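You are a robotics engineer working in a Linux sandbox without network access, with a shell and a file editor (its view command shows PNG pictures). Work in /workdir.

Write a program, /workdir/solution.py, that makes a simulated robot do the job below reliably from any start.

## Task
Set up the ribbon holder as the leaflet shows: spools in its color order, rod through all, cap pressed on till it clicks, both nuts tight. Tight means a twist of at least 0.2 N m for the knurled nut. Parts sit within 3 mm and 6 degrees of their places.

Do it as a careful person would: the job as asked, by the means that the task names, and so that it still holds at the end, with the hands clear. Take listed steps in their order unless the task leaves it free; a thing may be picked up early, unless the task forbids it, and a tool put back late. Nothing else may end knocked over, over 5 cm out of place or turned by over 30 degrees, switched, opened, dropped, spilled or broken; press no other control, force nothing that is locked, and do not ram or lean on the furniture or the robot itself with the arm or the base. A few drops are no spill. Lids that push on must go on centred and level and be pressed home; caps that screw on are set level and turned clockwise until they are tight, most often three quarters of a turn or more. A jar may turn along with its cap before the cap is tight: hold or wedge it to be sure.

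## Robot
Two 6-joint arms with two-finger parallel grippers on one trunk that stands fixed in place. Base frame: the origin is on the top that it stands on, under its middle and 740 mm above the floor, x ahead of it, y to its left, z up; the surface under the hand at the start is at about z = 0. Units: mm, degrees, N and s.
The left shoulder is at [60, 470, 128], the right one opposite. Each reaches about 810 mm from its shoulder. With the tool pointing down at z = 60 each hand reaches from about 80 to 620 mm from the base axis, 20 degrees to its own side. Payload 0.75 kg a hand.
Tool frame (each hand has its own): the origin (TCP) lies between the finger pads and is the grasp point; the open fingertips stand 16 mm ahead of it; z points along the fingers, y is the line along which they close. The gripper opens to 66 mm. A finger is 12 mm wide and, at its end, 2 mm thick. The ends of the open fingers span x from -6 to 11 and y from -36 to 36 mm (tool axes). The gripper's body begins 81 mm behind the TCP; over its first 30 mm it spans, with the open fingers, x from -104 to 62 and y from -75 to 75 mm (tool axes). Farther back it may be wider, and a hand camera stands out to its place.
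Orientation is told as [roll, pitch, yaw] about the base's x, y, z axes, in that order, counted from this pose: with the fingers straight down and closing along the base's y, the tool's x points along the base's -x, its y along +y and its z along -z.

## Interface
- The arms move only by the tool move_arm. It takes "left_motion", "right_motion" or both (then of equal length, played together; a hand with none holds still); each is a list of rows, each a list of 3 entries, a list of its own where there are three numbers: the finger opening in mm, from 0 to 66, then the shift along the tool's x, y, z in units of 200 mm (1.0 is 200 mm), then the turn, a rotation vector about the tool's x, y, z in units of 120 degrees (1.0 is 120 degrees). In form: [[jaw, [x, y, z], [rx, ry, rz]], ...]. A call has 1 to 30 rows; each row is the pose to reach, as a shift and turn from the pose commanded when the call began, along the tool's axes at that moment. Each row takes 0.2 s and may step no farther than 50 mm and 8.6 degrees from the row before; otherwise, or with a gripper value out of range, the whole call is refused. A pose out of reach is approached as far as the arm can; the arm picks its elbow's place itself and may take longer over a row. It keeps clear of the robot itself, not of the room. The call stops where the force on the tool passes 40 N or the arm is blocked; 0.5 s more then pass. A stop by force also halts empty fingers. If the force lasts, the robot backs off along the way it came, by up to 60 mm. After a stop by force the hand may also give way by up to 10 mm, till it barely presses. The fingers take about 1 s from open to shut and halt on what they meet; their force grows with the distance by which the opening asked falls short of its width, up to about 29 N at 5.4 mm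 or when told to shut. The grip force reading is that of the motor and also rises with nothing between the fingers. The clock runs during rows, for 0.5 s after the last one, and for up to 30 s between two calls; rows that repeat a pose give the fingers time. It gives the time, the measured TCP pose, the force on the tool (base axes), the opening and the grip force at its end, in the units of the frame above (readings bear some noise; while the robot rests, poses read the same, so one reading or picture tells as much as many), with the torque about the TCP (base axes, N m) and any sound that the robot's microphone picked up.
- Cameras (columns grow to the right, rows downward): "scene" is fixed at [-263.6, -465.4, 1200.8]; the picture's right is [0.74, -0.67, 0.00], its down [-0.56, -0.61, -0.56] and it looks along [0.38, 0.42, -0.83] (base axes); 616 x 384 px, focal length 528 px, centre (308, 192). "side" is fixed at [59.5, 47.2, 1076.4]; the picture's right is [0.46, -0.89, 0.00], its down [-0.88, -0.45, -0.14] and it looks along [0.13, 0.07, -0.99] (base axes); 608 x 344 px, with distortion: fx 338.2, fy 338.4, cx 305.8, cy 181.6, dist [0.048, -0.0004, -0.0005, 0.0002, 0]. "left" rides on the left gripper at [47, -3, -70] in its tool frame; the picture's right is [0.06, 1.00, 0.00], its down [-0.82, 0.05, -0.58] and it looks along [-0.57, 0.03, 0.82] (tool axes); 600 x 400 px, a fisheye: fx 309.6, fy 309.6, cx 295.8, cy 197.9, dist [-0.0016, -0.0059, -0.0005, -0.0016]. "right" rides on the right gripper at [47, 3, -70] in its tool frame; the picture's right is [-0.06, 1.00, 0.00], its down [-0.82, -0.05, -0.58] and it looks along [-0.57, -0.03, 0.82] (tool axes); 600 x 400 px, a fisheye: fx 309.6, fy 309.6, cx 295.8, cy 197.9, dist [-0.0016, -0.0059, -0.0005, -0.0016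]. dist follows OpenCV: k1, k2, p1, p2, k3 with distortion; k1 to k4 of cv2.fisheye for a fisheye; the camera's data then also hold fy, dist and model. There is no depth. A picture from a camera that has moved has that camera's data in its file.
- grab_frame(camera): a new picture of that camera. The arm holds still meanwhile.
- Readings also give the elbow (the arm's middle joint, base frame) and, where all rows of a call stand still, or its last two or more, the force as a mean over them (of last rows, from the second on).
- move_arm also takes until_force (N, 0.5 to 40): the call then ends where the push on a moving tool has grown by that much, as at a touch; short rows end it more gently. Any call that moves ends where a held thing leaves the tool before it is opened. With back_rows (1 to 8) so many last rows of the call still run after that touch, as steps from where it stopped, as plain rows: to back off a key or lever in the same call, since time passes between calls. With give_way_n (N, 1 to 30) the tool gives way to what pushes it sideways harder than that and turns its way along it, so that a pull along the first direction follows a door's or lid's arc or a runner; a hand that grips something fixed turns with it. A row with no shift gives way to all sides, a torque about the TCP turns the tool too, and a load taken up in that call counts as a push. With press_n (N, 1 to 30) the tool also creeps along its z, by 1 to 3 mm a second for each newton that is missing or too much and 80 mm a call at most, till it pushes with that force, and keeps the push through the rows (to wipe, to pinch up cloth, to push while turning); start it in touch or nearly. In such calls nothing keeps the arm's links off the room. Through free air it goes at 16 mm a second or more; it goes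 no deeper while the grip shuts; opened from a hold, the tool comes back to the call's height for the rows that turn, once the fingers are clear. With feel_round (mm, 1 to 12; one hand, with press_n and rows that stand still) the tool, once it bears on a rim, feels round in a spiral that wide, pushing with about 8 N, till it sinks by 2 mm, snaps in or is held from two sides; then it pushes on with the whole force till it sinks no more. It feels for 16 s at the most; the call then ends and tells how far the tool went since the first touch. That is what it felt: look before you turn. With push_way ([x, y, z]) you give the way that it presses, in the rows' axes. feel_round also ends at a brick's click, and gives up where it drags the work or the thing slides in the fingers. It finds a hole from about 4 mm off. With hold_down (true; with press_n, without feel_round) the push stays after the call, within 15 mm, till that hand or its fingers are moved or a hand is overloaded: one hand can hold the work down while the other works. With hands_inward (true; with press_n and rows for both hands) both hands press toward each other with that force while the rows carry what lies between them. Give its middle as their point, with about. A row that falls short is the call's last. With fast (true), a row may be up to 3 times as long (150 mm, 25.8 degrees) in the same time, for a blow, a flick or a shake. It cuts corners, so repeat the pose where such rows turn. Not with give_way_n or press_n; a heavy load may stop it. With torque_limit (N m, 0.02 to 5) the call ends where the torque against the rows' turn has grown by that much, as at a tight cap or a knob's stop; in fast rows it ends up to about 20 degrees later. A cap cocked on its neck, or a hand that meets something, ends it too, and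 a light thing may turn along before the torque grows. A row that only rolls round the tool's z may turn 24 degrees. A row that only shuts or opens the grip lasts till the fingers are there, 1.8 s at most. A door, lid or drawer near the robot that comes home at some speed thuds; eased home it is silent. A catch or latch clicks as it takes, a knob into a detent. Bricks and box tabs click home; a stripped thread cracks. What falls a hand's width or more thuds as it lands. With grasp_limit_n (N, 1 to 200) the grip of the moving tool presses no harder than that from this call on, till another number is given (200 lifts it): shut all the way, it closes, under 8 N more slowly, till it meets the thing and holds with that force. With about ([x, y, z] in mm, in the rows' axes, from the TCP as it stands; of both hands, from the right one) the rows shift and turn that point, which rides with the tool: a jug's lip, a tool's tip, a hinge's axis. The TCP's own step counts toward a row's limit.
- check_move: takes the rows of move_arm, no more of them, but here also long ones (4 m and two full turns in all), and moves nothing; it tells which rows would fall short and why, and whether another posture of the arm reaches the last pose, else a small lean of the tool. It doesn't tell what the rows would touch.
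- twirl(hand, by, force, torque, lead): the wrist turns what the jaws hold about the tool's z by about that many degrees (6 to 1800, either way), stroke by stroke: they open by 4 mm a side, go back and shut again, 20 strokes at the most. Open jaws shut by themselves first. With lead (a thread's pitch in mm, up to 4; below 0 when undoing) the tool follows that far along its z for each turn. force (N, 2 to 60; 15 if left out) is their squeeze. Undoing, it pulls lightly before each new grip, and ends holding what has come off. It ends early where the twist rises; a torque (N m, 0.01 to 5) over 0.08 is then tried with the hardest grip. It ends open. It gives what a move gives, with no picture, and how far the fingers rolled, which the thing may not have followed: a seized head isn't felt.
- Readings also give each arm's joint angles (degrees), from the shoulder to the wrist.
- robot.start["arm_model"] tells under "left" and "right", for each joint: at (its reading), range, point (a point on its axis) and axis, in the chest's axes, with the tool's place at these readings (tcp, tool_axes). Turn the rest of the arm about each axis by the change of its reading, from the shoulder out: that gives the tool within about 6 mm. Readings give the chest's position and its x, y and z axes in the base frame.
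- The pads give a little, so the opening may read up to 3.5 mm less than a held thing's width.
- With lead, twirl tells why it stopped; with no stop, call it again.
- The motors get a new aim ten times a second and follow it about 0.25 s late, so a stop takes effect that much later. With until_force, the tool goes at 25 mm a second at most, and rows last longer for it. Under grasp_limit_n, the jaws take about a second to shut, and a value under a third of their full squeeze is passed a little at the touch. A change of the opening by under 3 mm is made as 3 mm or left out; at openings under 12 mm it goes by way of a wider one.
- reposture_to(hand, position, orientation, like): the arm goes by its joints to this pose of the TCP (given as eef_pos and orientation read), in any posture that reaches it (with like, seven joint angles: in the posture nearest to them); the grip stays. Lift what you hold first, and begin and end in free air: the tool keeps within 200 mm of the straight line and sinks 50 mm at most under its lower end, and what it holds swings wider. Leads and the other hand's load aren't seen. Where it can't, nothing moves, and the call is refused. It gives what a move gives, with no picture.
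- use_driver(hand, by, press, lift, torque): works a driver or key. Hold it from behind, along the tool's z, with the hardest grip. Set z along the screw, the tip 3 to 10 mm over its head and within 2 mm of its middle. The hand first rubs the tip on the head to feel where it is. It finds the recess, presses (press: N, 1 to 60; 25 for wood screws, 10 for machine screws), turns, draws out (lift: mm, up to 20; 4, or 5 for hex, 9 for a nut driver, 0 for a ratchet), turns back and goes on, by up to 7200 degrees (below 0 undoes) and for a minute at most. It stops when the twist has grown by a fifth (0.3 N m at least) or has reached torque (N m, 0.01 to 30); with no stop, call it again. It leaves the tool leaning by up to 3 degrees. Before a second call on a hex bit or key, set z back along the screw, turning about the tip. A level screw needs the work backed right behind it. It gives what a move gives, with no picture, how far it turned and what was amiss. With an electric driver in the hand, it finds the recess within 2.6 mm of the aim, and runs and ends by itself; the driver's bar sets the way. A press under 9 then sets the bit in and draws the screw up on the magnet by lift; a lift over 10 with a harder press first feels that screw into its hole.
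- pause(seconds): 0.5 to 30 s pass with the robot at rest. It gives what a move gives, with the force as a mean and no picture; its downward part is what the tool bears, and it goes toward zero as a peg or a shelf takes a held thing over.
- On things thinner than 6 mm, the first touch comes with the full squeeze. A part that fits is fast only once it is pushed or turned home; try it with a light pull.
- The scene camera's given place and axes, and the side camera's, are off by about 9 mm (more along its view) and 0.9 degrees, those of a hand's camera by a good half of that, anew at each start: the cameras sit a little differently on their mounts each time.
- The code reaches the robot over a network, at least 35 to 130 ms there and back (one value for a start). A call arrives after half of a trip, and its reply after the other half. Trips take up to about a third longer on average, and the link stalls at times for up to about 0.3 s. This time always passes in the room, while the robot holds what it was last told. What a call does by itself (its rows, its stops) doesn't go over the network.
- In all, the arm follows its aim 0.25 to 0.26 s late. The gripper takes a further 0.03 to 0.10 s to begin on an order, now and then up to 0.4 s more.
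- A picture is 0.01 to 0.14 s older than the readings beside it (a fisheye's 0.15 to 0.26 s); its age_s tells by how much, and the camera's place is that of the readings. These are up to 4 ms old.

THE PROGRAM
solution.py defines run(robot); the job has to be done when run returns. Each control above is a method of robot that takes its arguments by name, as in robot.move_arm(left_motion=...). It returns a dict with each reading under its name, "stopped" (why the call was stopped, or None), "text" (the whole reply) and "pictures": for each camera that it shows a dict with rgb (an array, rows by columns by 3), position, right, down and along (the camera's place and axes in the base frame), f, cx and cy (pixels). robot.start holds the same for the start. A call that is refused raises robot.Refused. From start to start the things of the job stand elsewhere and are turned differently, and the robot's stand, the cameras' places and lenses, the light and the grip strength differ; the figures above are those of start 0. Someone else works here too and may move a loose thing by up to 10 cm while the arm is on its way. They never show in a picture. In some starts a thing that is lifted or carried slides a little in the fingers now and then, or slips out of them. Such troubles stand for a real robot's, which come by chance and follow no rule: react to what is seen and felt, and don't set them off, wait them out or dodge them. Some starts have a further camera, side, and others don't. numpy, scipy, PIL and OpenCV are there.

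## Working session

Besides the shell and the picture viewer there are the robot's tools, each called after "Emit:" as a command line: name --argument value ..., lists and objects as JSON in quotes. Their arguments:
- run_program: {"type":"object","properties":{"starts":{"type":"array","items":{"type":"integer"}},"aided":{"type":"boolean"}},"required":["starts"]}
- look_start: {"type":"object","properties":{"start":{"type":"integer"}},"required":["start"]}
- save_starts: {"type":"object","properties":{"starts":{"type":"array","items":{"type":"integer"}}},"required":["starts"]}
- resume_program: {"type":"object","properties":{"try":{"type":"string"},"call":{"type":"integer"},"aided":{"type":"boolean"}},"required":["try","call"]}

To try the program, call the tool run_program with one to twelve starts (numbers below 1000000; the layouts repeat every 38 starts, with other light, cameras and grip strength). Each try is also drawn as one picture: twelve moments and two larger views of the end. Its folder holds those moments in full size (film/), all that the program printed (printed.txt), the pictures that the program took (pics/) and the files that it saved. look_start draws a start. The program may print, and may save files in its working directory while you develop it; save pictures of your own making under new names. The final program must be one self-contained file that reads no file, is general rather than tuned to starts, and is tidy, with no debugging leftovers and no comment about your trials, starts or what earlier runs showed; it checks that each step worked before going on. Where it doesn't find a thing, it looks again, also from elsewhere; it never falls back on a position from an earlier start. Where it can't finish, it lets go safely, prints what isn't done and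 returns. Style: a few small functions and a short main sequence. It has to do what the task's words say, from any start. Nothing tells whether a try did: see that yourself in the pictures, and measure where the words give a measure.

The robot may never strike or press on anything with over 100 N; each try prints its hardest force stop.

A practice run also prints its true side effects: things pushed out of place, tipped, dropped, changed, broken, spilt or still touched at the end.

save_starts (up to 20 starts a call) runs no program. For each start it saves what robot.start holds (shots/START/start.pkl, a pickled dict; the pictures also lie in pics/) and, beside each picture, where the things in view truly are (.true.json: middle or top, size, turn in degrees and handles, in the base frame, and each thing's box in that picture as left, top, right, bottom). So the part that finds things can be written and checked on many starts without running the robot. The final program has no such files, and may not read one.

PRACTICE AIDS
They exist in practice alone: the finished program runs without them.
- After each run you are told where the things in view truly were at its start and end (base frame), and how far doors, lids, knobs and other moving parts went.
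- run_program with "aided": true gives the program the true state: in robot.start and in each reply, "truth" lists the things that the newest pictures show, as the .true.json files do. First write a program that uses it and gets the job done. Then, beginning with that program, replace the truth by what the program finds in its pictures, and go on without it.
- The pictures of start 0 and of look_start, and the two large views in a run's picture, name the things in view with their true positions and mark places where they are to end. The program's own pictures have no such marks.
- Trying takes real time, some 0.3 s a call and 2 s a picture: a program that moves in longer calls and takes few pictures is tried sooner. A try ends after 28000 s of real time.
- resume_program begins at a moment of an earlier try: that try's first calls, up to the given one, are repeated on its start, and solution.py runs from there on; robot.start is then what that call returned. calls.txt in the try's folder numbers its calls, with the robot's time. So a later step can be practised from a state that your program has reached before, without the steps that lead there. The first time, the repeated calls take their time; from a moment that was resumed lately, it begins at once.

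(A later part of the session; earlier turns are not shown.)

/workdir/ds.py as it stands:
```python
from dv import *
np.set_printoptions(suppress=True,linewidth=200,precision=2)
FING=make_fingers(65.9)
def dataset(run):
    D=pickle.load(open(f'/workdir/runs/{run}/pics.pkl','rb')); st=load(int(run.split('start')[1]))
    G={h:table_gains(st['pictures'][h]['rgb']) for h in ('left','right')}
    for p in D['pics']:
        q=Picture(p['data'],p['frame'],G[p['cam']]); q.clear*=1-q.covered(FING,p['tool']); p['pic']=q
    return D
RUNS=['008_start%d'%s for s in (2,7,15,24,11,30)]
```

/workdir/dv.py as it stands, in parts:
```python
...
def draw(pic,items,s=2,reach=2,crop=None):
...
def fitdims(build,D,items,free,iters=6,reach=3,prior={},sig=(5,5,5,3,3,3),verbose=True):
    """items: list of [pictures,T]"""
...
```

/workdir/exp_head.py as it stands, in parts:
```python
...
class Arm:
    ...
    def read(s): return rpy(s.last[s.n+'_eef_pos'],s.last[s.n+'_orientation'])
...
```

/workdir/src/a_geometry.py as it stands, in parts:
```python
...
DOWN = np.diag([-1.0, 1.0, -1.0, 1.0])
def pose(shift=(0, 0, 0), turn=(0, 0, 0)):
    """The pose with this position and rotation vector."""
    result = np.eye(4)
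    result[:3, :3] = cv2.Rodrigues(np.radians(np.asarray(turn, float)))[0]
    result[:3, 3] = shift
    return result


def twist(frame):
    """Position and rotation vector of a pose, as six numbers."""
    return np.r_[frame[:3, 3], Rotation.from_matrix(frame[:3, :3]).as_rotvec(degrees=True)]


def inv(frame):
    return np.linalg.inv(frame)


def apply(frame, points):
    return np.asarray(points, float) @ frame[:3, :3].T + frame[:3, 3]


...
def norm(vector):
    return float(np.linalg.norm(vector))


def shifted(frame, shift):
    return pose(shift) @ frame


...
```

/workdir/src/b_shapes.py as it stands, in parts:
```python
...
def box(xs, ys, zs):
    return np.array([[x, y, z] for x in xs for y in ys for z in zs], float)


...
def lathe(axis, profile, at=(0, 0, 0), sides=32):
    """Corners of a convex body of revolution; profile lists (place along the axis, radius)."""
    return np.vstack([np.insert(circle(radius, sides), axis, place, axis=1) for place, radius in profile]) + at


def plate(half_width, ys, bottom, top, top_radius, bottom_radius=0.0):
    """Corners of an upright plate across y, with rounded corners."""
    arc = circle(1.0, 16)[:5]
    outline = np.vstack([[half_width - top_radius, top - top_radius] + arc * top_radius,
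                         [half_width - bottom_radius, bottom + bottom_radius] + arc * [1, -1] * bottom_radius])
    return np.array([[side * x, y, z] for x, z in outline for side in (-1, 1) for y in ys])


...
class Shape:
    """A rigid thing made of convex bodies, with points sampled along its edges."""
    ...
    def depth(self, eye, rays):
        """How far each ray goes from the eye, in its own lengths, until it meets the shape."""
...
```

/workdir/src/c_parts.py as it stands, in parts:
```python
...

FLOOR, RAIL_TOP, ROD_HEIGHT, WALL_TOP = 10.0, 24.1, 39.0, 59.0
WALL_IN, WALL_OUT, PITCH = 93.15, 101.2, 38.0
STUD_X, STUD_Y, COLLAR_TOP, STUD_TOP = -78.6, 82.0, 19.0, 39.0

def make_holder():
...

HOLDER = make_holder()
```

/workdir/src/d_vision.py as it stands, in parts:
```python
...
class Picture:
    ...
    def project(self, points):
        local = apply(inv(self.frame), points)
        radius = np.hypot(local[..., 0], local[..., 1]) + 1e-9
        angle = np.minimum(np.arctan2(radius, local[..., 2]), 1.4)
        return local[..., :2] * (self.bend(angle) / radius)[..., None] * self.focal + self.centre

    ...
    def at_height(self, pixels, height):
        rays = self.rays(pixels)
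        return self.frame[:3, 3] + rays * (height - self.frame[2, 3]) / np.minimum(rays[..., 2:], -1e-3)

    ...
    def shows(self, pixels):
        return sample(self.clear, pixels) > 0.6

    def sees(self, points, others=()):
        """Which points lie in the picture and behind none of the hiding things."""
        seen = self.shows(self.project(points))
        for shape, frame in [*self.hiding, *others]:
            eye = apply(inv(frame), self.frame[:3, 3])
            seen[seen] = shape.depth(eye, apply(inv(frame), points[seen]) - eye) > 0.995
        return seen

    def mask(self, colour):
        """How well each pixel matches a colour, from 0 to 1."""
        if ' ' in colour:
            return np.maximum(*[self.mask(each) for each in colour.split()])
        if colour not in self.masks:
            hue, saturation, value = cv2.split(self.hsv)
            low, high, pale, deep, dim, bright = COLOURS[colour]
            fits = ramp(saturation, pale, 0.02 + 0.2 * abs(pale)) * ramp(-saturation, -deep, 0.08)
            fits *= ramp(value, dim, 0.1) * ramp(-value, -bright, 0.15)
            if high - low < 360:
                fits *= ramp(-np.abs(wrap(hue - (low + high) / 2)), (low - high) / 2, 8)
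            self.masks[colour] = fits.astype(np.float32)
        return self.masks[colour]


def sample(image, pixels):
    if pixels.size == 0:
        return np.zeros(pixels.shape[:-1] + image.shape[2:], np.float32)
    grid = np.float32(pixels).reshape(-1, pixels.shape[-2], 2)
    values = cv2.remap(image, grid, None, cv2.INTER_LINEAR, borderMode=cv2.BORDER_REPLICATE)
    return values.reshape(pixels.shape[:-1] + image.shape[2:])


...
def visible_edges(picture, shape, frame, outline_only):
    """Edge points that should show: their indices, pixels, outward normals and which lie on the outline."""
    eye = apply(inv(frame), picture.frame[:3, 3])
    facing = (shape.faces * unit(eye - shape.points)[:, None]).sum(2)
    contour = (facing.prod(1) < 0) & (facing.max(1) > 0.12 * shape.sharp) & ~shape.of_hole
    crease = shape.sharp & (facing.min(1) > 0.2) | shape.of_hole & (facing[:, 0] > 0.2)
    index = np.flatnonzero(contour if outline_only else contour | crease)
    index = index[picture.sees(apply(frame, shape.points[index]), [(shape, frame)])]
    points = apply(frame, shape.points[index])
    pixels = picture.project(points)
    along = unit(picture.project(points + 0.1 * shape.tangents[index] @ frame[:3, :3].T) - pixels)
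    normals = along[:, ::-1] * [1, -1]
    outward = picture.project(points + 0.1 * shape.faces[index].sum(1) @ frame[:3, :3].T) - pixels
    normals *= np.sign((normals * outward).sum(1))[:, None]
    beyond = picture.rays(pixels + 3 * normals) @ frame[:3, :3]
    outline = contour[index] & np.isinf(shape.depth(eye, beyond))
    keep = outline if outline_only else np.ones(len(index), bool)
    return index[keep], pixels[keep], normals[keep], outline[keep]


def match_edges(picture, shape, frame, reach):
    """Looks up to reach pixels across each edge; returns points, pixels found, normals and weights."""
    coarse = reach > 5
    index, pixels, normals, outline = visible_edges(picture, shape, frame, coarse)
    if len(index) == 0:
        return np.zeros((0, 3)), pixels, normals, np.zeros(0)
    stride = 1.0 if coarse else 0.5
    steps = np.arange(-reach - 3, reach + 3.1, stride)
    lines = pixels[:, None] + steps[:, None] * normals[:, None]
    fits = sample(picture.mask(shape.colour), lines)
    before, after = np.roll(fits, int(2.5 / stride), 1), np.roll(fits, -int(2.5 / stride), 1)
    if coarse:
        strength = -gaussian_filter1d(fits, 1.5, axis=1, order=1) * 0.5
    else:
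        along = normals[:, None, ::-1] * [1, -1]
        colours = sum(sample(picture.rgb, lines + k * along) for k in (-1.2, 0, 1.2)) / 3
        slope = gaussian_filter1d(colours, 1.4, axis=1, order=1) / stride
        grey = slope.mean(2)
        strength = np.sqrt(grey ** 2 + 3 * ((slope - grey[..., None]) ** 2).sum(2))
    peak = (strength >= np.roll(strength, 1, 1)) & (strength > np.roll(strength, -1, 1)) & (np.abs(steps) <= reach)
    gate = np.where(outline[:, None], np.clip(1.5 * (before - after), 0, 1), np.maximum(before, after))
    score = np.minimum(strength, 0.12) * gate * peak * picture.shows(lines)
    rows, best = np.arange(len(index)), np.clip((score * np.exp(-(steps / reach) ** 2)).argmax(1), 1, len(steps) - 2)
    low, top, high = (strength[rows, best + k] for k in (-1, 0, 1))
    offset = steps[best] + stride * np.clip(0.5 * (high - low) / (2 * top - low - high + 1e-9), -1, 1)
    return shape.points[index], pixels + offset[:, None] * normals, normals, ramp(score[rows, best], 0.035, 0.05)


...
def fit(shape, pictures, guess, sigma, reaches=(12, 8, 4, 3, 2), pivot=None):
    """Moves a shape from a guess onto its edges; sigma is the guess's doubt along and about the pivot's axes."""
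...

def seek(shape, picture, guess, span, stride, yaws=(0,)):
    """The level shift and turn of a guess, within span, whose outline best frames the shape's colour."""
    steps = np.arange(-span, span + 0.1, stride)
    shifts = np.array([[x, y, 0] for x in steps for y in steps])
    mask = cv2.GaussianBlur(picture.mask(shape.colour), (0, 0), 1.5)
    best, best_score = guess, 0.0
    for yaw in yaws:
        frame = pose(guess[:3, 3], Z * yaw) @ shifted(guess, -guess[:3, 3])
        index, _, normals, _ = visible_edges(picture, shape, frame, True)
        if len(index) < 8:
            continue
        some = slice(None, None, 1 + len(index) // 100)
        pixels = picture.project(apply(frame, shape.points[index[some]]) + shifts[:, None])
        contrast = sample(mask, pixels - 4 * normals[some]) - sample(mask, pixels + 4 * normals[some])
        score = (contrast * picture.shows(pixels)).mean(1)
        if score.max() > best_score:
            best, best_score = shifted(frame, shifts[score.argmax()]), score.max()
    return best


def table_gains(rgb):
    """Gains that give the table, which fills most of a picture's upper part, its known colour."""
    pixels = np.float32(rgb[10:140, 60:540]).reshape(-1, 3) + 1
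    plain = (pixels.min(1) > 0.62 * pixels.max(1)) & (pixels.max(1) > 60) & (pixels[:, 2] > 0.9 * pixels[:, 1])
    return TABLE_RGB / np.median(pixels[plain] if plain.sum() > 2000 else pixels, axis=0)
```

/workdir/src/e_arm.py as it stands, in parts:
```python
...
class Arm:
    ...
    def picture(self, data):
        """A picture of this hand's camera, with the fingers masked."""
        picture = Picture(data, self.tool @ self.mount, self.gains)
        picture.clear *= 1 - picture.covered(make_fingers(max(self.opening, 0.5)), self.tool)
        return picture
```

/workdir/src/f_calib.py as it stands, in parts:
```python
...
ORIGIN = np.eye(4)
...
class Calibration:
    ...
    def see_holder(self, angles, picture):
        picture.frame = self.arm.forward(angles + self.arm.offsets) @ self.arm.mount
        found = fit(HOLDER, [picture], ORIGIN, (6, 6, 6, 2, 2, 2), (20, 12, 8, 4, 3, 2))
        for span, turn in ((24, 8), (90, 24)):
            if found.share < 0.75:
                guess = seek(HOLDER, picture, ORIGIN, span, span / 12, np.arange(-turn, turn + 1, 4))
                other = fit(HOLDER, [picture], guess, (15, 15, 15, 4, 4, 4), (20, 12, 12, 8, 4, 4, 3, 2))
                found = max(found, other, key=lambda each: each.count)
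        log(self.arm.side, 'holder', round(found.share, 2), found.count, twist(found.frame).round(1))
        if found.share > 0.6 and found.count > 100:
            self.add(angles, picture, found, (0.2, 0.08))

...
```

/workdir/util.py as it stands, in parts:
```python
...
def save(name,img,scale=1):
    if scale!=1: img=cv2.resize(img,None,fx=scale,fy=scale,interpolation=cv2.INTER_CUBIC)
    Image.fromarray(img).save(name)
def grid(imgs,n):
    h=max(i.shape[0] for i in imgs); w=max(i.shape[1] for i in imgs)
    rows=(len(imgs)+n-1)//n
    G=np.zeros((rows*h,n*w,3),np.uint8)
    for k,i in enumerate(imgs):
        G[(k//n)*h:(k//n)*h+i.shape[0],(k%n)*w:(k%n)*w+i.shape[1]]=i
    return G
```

View /workdir/v/a.png

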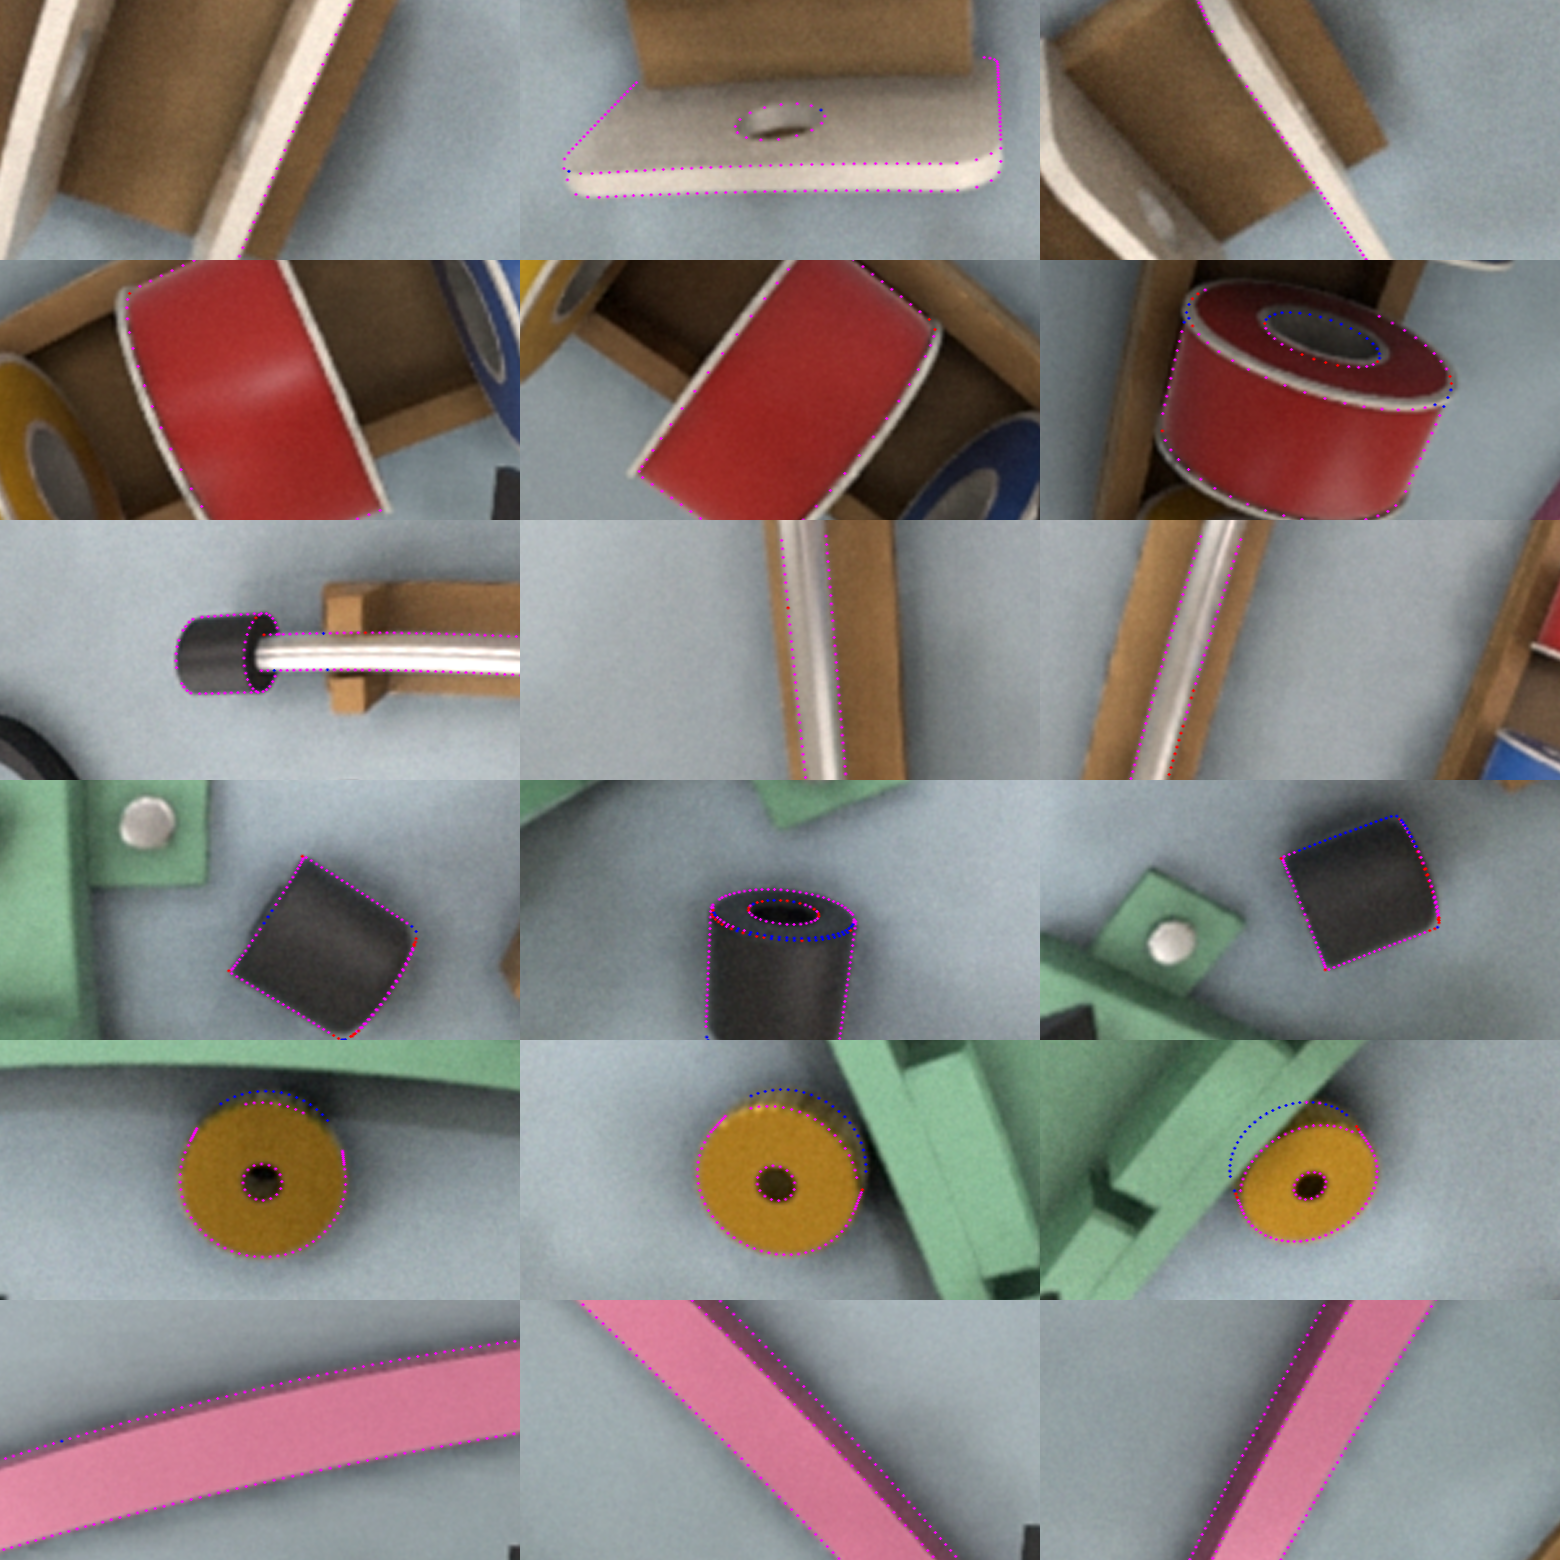

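```bash
cd /workdir && cat > t20.py <<'E'
from ds import *
DD=[dataset(r) for r in RUNS]; ims=[]
for D in DD[:2]+DD[3:5]:
    P=[p['pic'] for p in D['pics'] if p['tag']=='stud']
    for q,ax in zip(P[1:],(0,1)):
        u,v=np.meshgrid(np.arange(-15,15,1/6),np.arange(52,4,-1/6)); W=np.zeros(u.shape+(3,))+[STUD_X,STUD_Y,0]; W[...,ax]+=u; W[...,2]=v
        im=np.clip(sample(q.rgb,q.project(W))*150,0,255).astype(np.uint8)
        for k in range(5,52,5): im[(52-k)*6,::4]=(255,0,0) if k%10==0 else (0,0,255)
        for k in (-10,-5,0,5,10): im[::4,(k+15)*6]=(255,0,0) if k==0 else (0,0,255)
        ims.append(im)
top=grid(ims,8); ims=[]
for D in DD:
    t=[t for t in D['truth'] if t['name']=='leaflet'][0]; print(t['centre'],t['yaw'],t['size'])
    p=[p for p in D['pics'] if p['tag']=='leaflet']
    T=D['base']['left']@pose((t['centre'][0],t['centre'][1],0),Z*(t['yaw']+90))
    u,v=np.meshgrid(np.arange(230,-230,-1.),np.arange(345,-15,-1.)); s=np.array([193,0,265])/np.hypot(193,265)
    W=np.array([-96.5,0,0])+v[...,None]*s+u[...,None]*Y
    q=p[-1]['pic']; im=np.clip(sample(q.rgb,q.project(apply(T,W)))*150,0,255).astype(np.uint8)
    for k in range(0,340,50): im[345-k,::4]=(255,0,0)
    for k in range(-200,201,50): im[::4,230-k]=(255,0,0)
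    ims.append(im)
save('v/a.png',grid([top,grid(ims,3)],1)[:288].copy() if 0 else np.vstack([np.pad(top,((0,0),(0,0),(0,0)))[:,:1380],grid(ims,3)]))
E
python3 t20.py
```

```text
[593.0, 44.0, 133.0] -95.0 [420.0, 193.0, 265.0]
[579.0, 102.0, 133.0] -89.0 [420.0, 193.0, 265.0]
[582.0, -61.0, 133.0] -93.0 [420.0, 193.0, 265.0]
[608.0, 88.0, 133.0] -90.0 [420.0, 193.0, 265.0]
[583.0, 215.0, 133.0] -93.0 [420.0, 193.0, 265.0]
[604.0, -39.0, 133.0] -90.0 [420.0, 193.0, 265.0]
```

View /workdir/v/a.png

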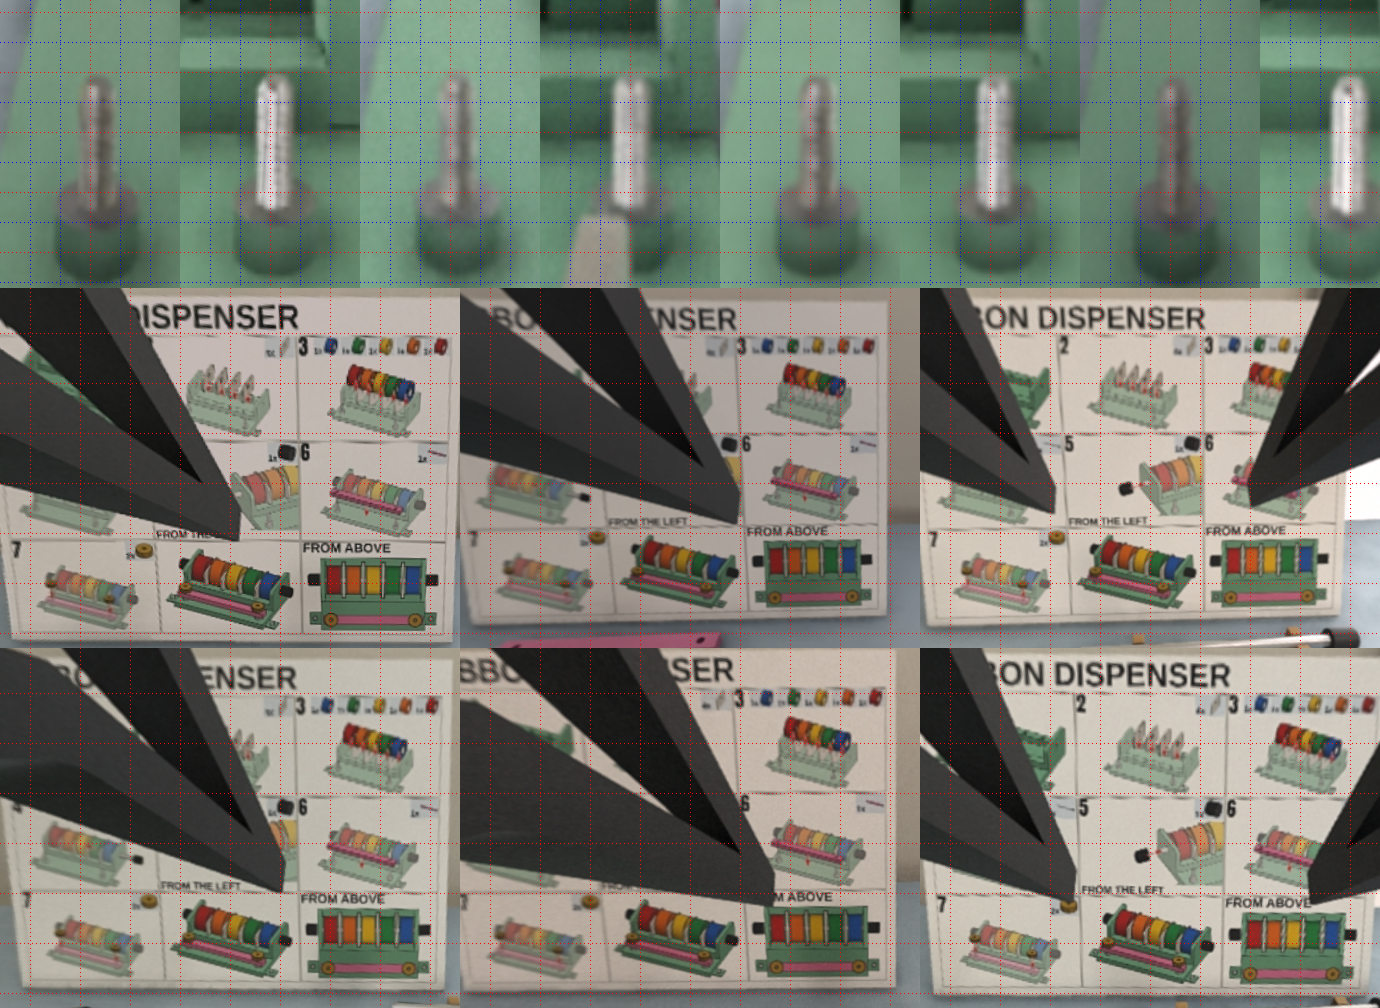

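```bash
cd /workdir && python3 - <<'E'
s=open('src/c_parts.py').read()
s=s.replace("FLOOR, RAIL_TOP, ROD_HEIGHT, WALL_TOP = 10.0, 24.1, 39.0, 59.0","TABLE, FLOOR, RAIL_TOP, ROD_HEIGHT, WALL_TOP = -1.3, 10.0, 24.1, 39.0, 59.0")
s=s.replace("-78.6, 82.0, 19.0, 39.0","-77.7, 82.2, 19.0, 39.0")
s=s[:s.index("HOLDER = make_holder()")]+'''def spins(axis, step):
    return [pose(turn=axis * angle) for angle in range(0, 360, step)]


def grip(centre, closing, tilt=0.0):
    """A tool pose in a part's frame: down on it, closing along a level heading, tilted about that line."""
    return pose(centre, Z * (closing - 90)) @ DOWN @ pose(turn=Y * tilt)


class Kind:
    """A kind of part: its shape, the ways it may lie, the turns that leave it the same and the ways to grip it.

    A rest is the part's pose over the origin with what then carries it; a grip is a tool pose, the width between
    the fingers and a cost."""

    def __init__(self, name, shape, rests, symmetries, grips, mark=None):
        self.name, self.shape, self.rests, self.symmetries, self.grips = name, shape, rests, symmetries, grips
        self.mark = mark or shape.colour
        self.size = np.linalg.norm(shape.corners, axis=1).max()


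def lying(height, turn=(0, 0, 0), support=None):
    return pose(Z * (TABLE + height), turn), support and Shape('wood', [box(*support)])


def make_spool(colour):
    shape = Shape(colour, [lathe(1, [(-12.8, 27.1), (12.8, 27.1)], sides=48)],
                  [(1, side, (0, side * 12.8, 0), 11.8) for side in (-1, 1)])
    rests = [lying(33, support=((-30, 30), (-28, 28), (-33, -19))), lying(28), lying(14, X * 90)]
    grips = [(grip((0, 0, 8), 0), 56, 0), (grip((0, 0, 20), 90), 28, 5)]
    grips += [(grip((0, 0, 0), 0, tilt) @ pose(-Z * 10), 56, 40) for tilt in (-45, 45)]
    return Kind(f'{colour} spool', shape, rests, [a @ b for a in spins(Y, 10) for b in spins(Z, 180)], grips)


HOLDER = make_holder()
LEAFLET = Shape('white', [np.array([[x, y, z] for x, z in ((0, 0), (193, 0), (193, 265)) for y in (-210, 210)])], step=5)
SPOOLS = {colour: make_spool(colour) for colour in ('red', 'orange', 'yellow', 'green', 'blue')}
DIVIDER = Kind(
    'divider',
    Shape('white', [plate(34.6, (-2.1, 2.1), -28, 16, 7.5, 1)], [(1, s, (0, s * 2.1, 0), 7.2) for s in (-1, 1)], step=1.5),
    [lying(33, support=((-30, 30), (-17, 17), (-33, -17))), lying(2, X * 90)],
    spins(Z, 180),
    [(grip((0, 0, 8), 90, tilt) @ pose(-Z * 6), 4, 0) for tilt in (0, -15, 15, -30, 30)])
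ROD = Kind(
    'rod',
    Shape('dark white', [lathe(1, [(-11.5, 9.9), (-10.5, 10.8), (11.3, 10.8)]),
                         lathe(1, [(10, 4.85), (221, 4.85), (230.3, 2.4)], sides=24)]),
    [lying(22, support=((-16, 16), (20, 195), (-22, -6))), lying(11, X * -1.6)],
    spins(Y, 10),
    [(grip((0, 0, 0), 180, tilt) @ pose(-Z * 4), 22, 0) for tilt in (0, -15, -30, -45, -60)], mark='dark')
CAP = Kind(
    'cap',
    Shape('dark', [lathe(1, [(-11.7, 11.3), (9.8, 11.3), (11.7, 9.8)])], [(1, -1, (0, -11.7, 0), 5.5)], step=1),
    [lying(11), lying(12, X * -90)],
    spins(Y, 10),
    [(grip((0, 0, 0), closing, tilt) @ pose(-Z * 8), 22, cost)
     for closing, cost in ((180, 0), (0, 40)) for tilt in (0, -20, 20, -45, 45)])
BAR = Kind(
    'guide bar',
    Shape('pink', [box((-9, 9), (-97.1, 97.1), (-5.4, 5.4))],
          [(2, side, (0, end * STUD_Y, side * 5.4), 3.55) for side in (-1, 1) for end in (-1, 1)]),
    [lying(5.5), lying(9, Y * 90)],
    [a @ b for a in spins(Y, 180) for b in spins(Z, 180)],
    [(grip((0, along, -2.5), 180, tilt) @ pose(-Z * (16 + abs(tilt) / 8)), 18, abs(along - 20) / 4)
     for along in (20, 0, 45, -25, -50) for tilt in (0, -15, 15, -30, 30)])
NUT = Kind(
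    'nut',
    Shape('brass', [lathe(2, [(-4.3, 13.25), (4.3, 13.25)])], [(2, 1, (0, 0, 4.3), 3.1)],
          blank=[lathe(2, [(-8.7, 6), (-4, 6)], sides=8)], step=1),
    [lying(8.7)],
    spins(Z, 15),
    [(grip((0, 0, -5), 90, tilt) @ pose(-Z * (16 + abs(tilt) / 8)), 26.5, tilt * 5) for tilt in (0, 20, 40)])
'''
open('src/c_parts.py','w').write(s)

s=open('src/d_vision.py').read()
a=s.index("    def sees(self"); b=s.index("    def mask(self")
s=s[:a]+'''    def unhidden(self, points, things):
        """Which points lie behind none of the things."""
        free = np.ones(len(points), bool)
        for shape, frame in things:
            eye = apply(inv(frame), self.frame[:3, 3])
            free[free] = shape.depth(eye, apply(inv(frame), points[free]) - eye) > 0.995
        return free

'''+s[b:]
s=s.replace('''    index = index[picture.sees(apply(frame, shape.points[index]), [(shape, frame)])]
''','''    index = index[picture.unhidden(apply(frame, shape.points[index]), [(shape, frame)])]
''')
s=s.replace('''    index, pixels, normals, outline = visible_edges(picture, shape, frame, coarse)
''','''    edges = visible_edges(picture, shape, frame, coarse)
    seen = picture.shows(edges[1]) & picture.unhidden(apply(frame, shape.points[edges[0]]), picture.hiding)
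    index, pixels, normals, outline = (part[seen] for part in edges)
''')
a=s.index("def seek("); b=s.index("def table_gains")
s=s[:a]+'''def outline_scores(shape, picture, frame, shifts):
    """For each shift of a pose: how well the outline frames the shape's colour, and how much of it shows."""
    index, _, normals, _ = visible_edges(picture, shape, frame, True)
    if len(index) < 8:
        return np.zeros((2, len(shifts)))
    some = slice(None, None, 1 + len(index) // 70)
    pixels = picture.project(apply(frame, shape.points[index[some]]) + shifts[:, None])
    mask, shown = picture.mask(shape.colour), picture.shows(pixels)
    contrast = sum(sample(mask, pixels - k * normals[some]) - sample(mask, pixels + k * normals[some]) for k in (1.5, 4))
    return (contrast * shown).mean(1) / 2, shown.mean(1)


def level_grid(span, stride):
    steps = np.arange(-span, span + 0.1, stride)
    return np.array([[x, y, 0] for x in steps for y in steps])


def seek(shape, pictures, guess, shifts, yaws=(0,), most=1):
    """The shifts and turns of a guess, apart from each other, whose outlines best frame the shape's colour."""
    frames = [pose(guess[:3, 3], Z * yaw) @ shifted(guess, -guess[:3, 3]) for yaw in yaws]
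    scores = np.array([sum(outline_scores(shape, picture, frame, shifts)[0] for picture in pictures)
                       for frame in frames])
    best = []
    while len(best) < most and (not best or scores.max() > 0.2):
        turn, place = np.unravel_index(scores.argmax(), scores.shape)
        best.append(shifted(frames[turn], shifts[place]))
        scores[:, np.linalg.norm(shifts - shifts[place], axis=1) < 25] = -1
    return best


def blobs(picture, colour, height):
    """For each patch of a colour, points spread over it as if it lay at that height, and its area there."""
    mask = cv2.morphologyEx(np.uint8(picture.mask(colour) * picture.clear > 0.5), cv2.MORPH_OPEN, np.ones((3, 3)))
    count, labels = cv2.connectedComponents(cv2.morphologyEx(mask, cv2.MORPH_CLOSE, np.ones((7, 7))))
    for label in range(1, count):
        points = picture.at_height(np.argwhere(labels == label)[:, ::-1], height)
        points = points[np.linalg.norm(points - picture.frame[:3, 3], axis=1) < 1.6 * (picture.frame[2, 3] - height)]
        if len(points) > 40:
            cells = np.unique((points[:, :2] / 3).round(), axis=0) * 3
            yield np.c_[cells, np.zeros(len(cells))], 9 * len(cells)


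'''+s[b:]
s=s.replace('''            return np.maximum(*[self.mask(each) for each in colour.split()])
        if colour not in self.masks:
''','''            self.masks.setdefault(colour, np.maximum(*[self.mask(each) for each in colour.split()]))
        if colour not in self.masks:
''')
s=s.replace("if ' ' in colour:","if ' ' in colour and colour not in self.masks:").replace("self.masks.setdefault(colour, np.maximum(*[self.mask(each) for each in colour.split()]))","self.masks[colour] = np.maximum(*[self.mask(each) for each in colour.split()])")
open('src/d_vision.py','w').write(s)
s=open('src/f_calib.py').read()
s=s.replace("seek(HOLDER, picture, ORIGIN, span, span / 12, np.arange(-turn, turn + 1, 4))","seek(HOLDER, [picture], ORIGIN, level_grid(span, span / 12), np.arange(-turn, turn + 1, 4))[0]")
open('src/f_calib.py','w').write(s)
E
cat > t21.py <<'E'
from ds import *
import time
def find_leaflet(pictures,base):
    guess=base@pose((495,80,TABLE)); shifts=np.array([[x,y,0] for x in range(-45,46,5) for y in range(-240,241,10)])
    g=seek(LEAFLET,pictures,guess,shifts,np.arange(-9,10,3))[0]
    return fit(LEAFLET,pictures,g,(10,15,1,.3,1,3),(12,8,4,3))
def leaf(D): return Shape('white',[np.array([[x,y,z] for x,z in ((0,0),(193,0),(D['d'],D['h'])) for y in (-D['w'],D['w'])])],step=5)
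items=[];ims=[]
for r in RUNS:
    D=dataset(r); t=[t for t in D['truth'] if t['name']=='leaflet'][0]
    T=D['base']['left']@pose((t['centre'][0],t['centre'][1],0),Z*(t['yaw']+90))@pose((-96.5,0,0))
    ps=[p['pic'] for p in D['pics'] if p['tag']=='survey' and p['tool'][0,3]>-30]
    t0=time.time(); f=find_leaflet(ps,D['base']['left']); print(r,len(ps),twist(inv(T)@f.frame),f.share,f.count,round(time.time()-t0,1))
    ps=[p['pic'] for p in D['pics'] if p['tag']=='leaflet']+ps
    items.append([ps,f.frame,(10,10,.3,.1,.1,3)])
dims=fitdims(leaf,dict(d=190,h=265,w=210),items,['d','w'],reach=5,iters=8)
save('v/a.png',grid([draw(p,[(leaf(dims),items[1][1])],1) for p in items[1][0][:6]],3))
E
python3 t21.py
```

```text
008_start2 7 [-11.85 -11.04  -1.06  -0.41  -1.84  -0.48] 0.550561797752809 343 0.4
008_start7 7 [15.01 10.81  1.54 -0.46 -0.49  1.83] 0.5375302663438256 444 0.3
008_start15 7 [14.04 10.98  3.08 -0.04 -0.26  1.93] 0.6725521669341894 419 0.3
008_start24 7 [ 4.83 -4.94  1.06  0.05 -1.32 -0.55] 0.6232258064516129 483 0.3
008_start11 5 [-0.97  5.08  2.28  1.1  -1.84  0.55] 0.5090497737556561 225 0.2
008_start30 7 [-6.39 -3.05  2.51 -0.06 -2.17 -0.09] 0.5261538461538462 342 0.3
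{'d': 156.82, 'h': 265, 'w': 210.32} share 0.584 rms 0.527 last step 0.253
```

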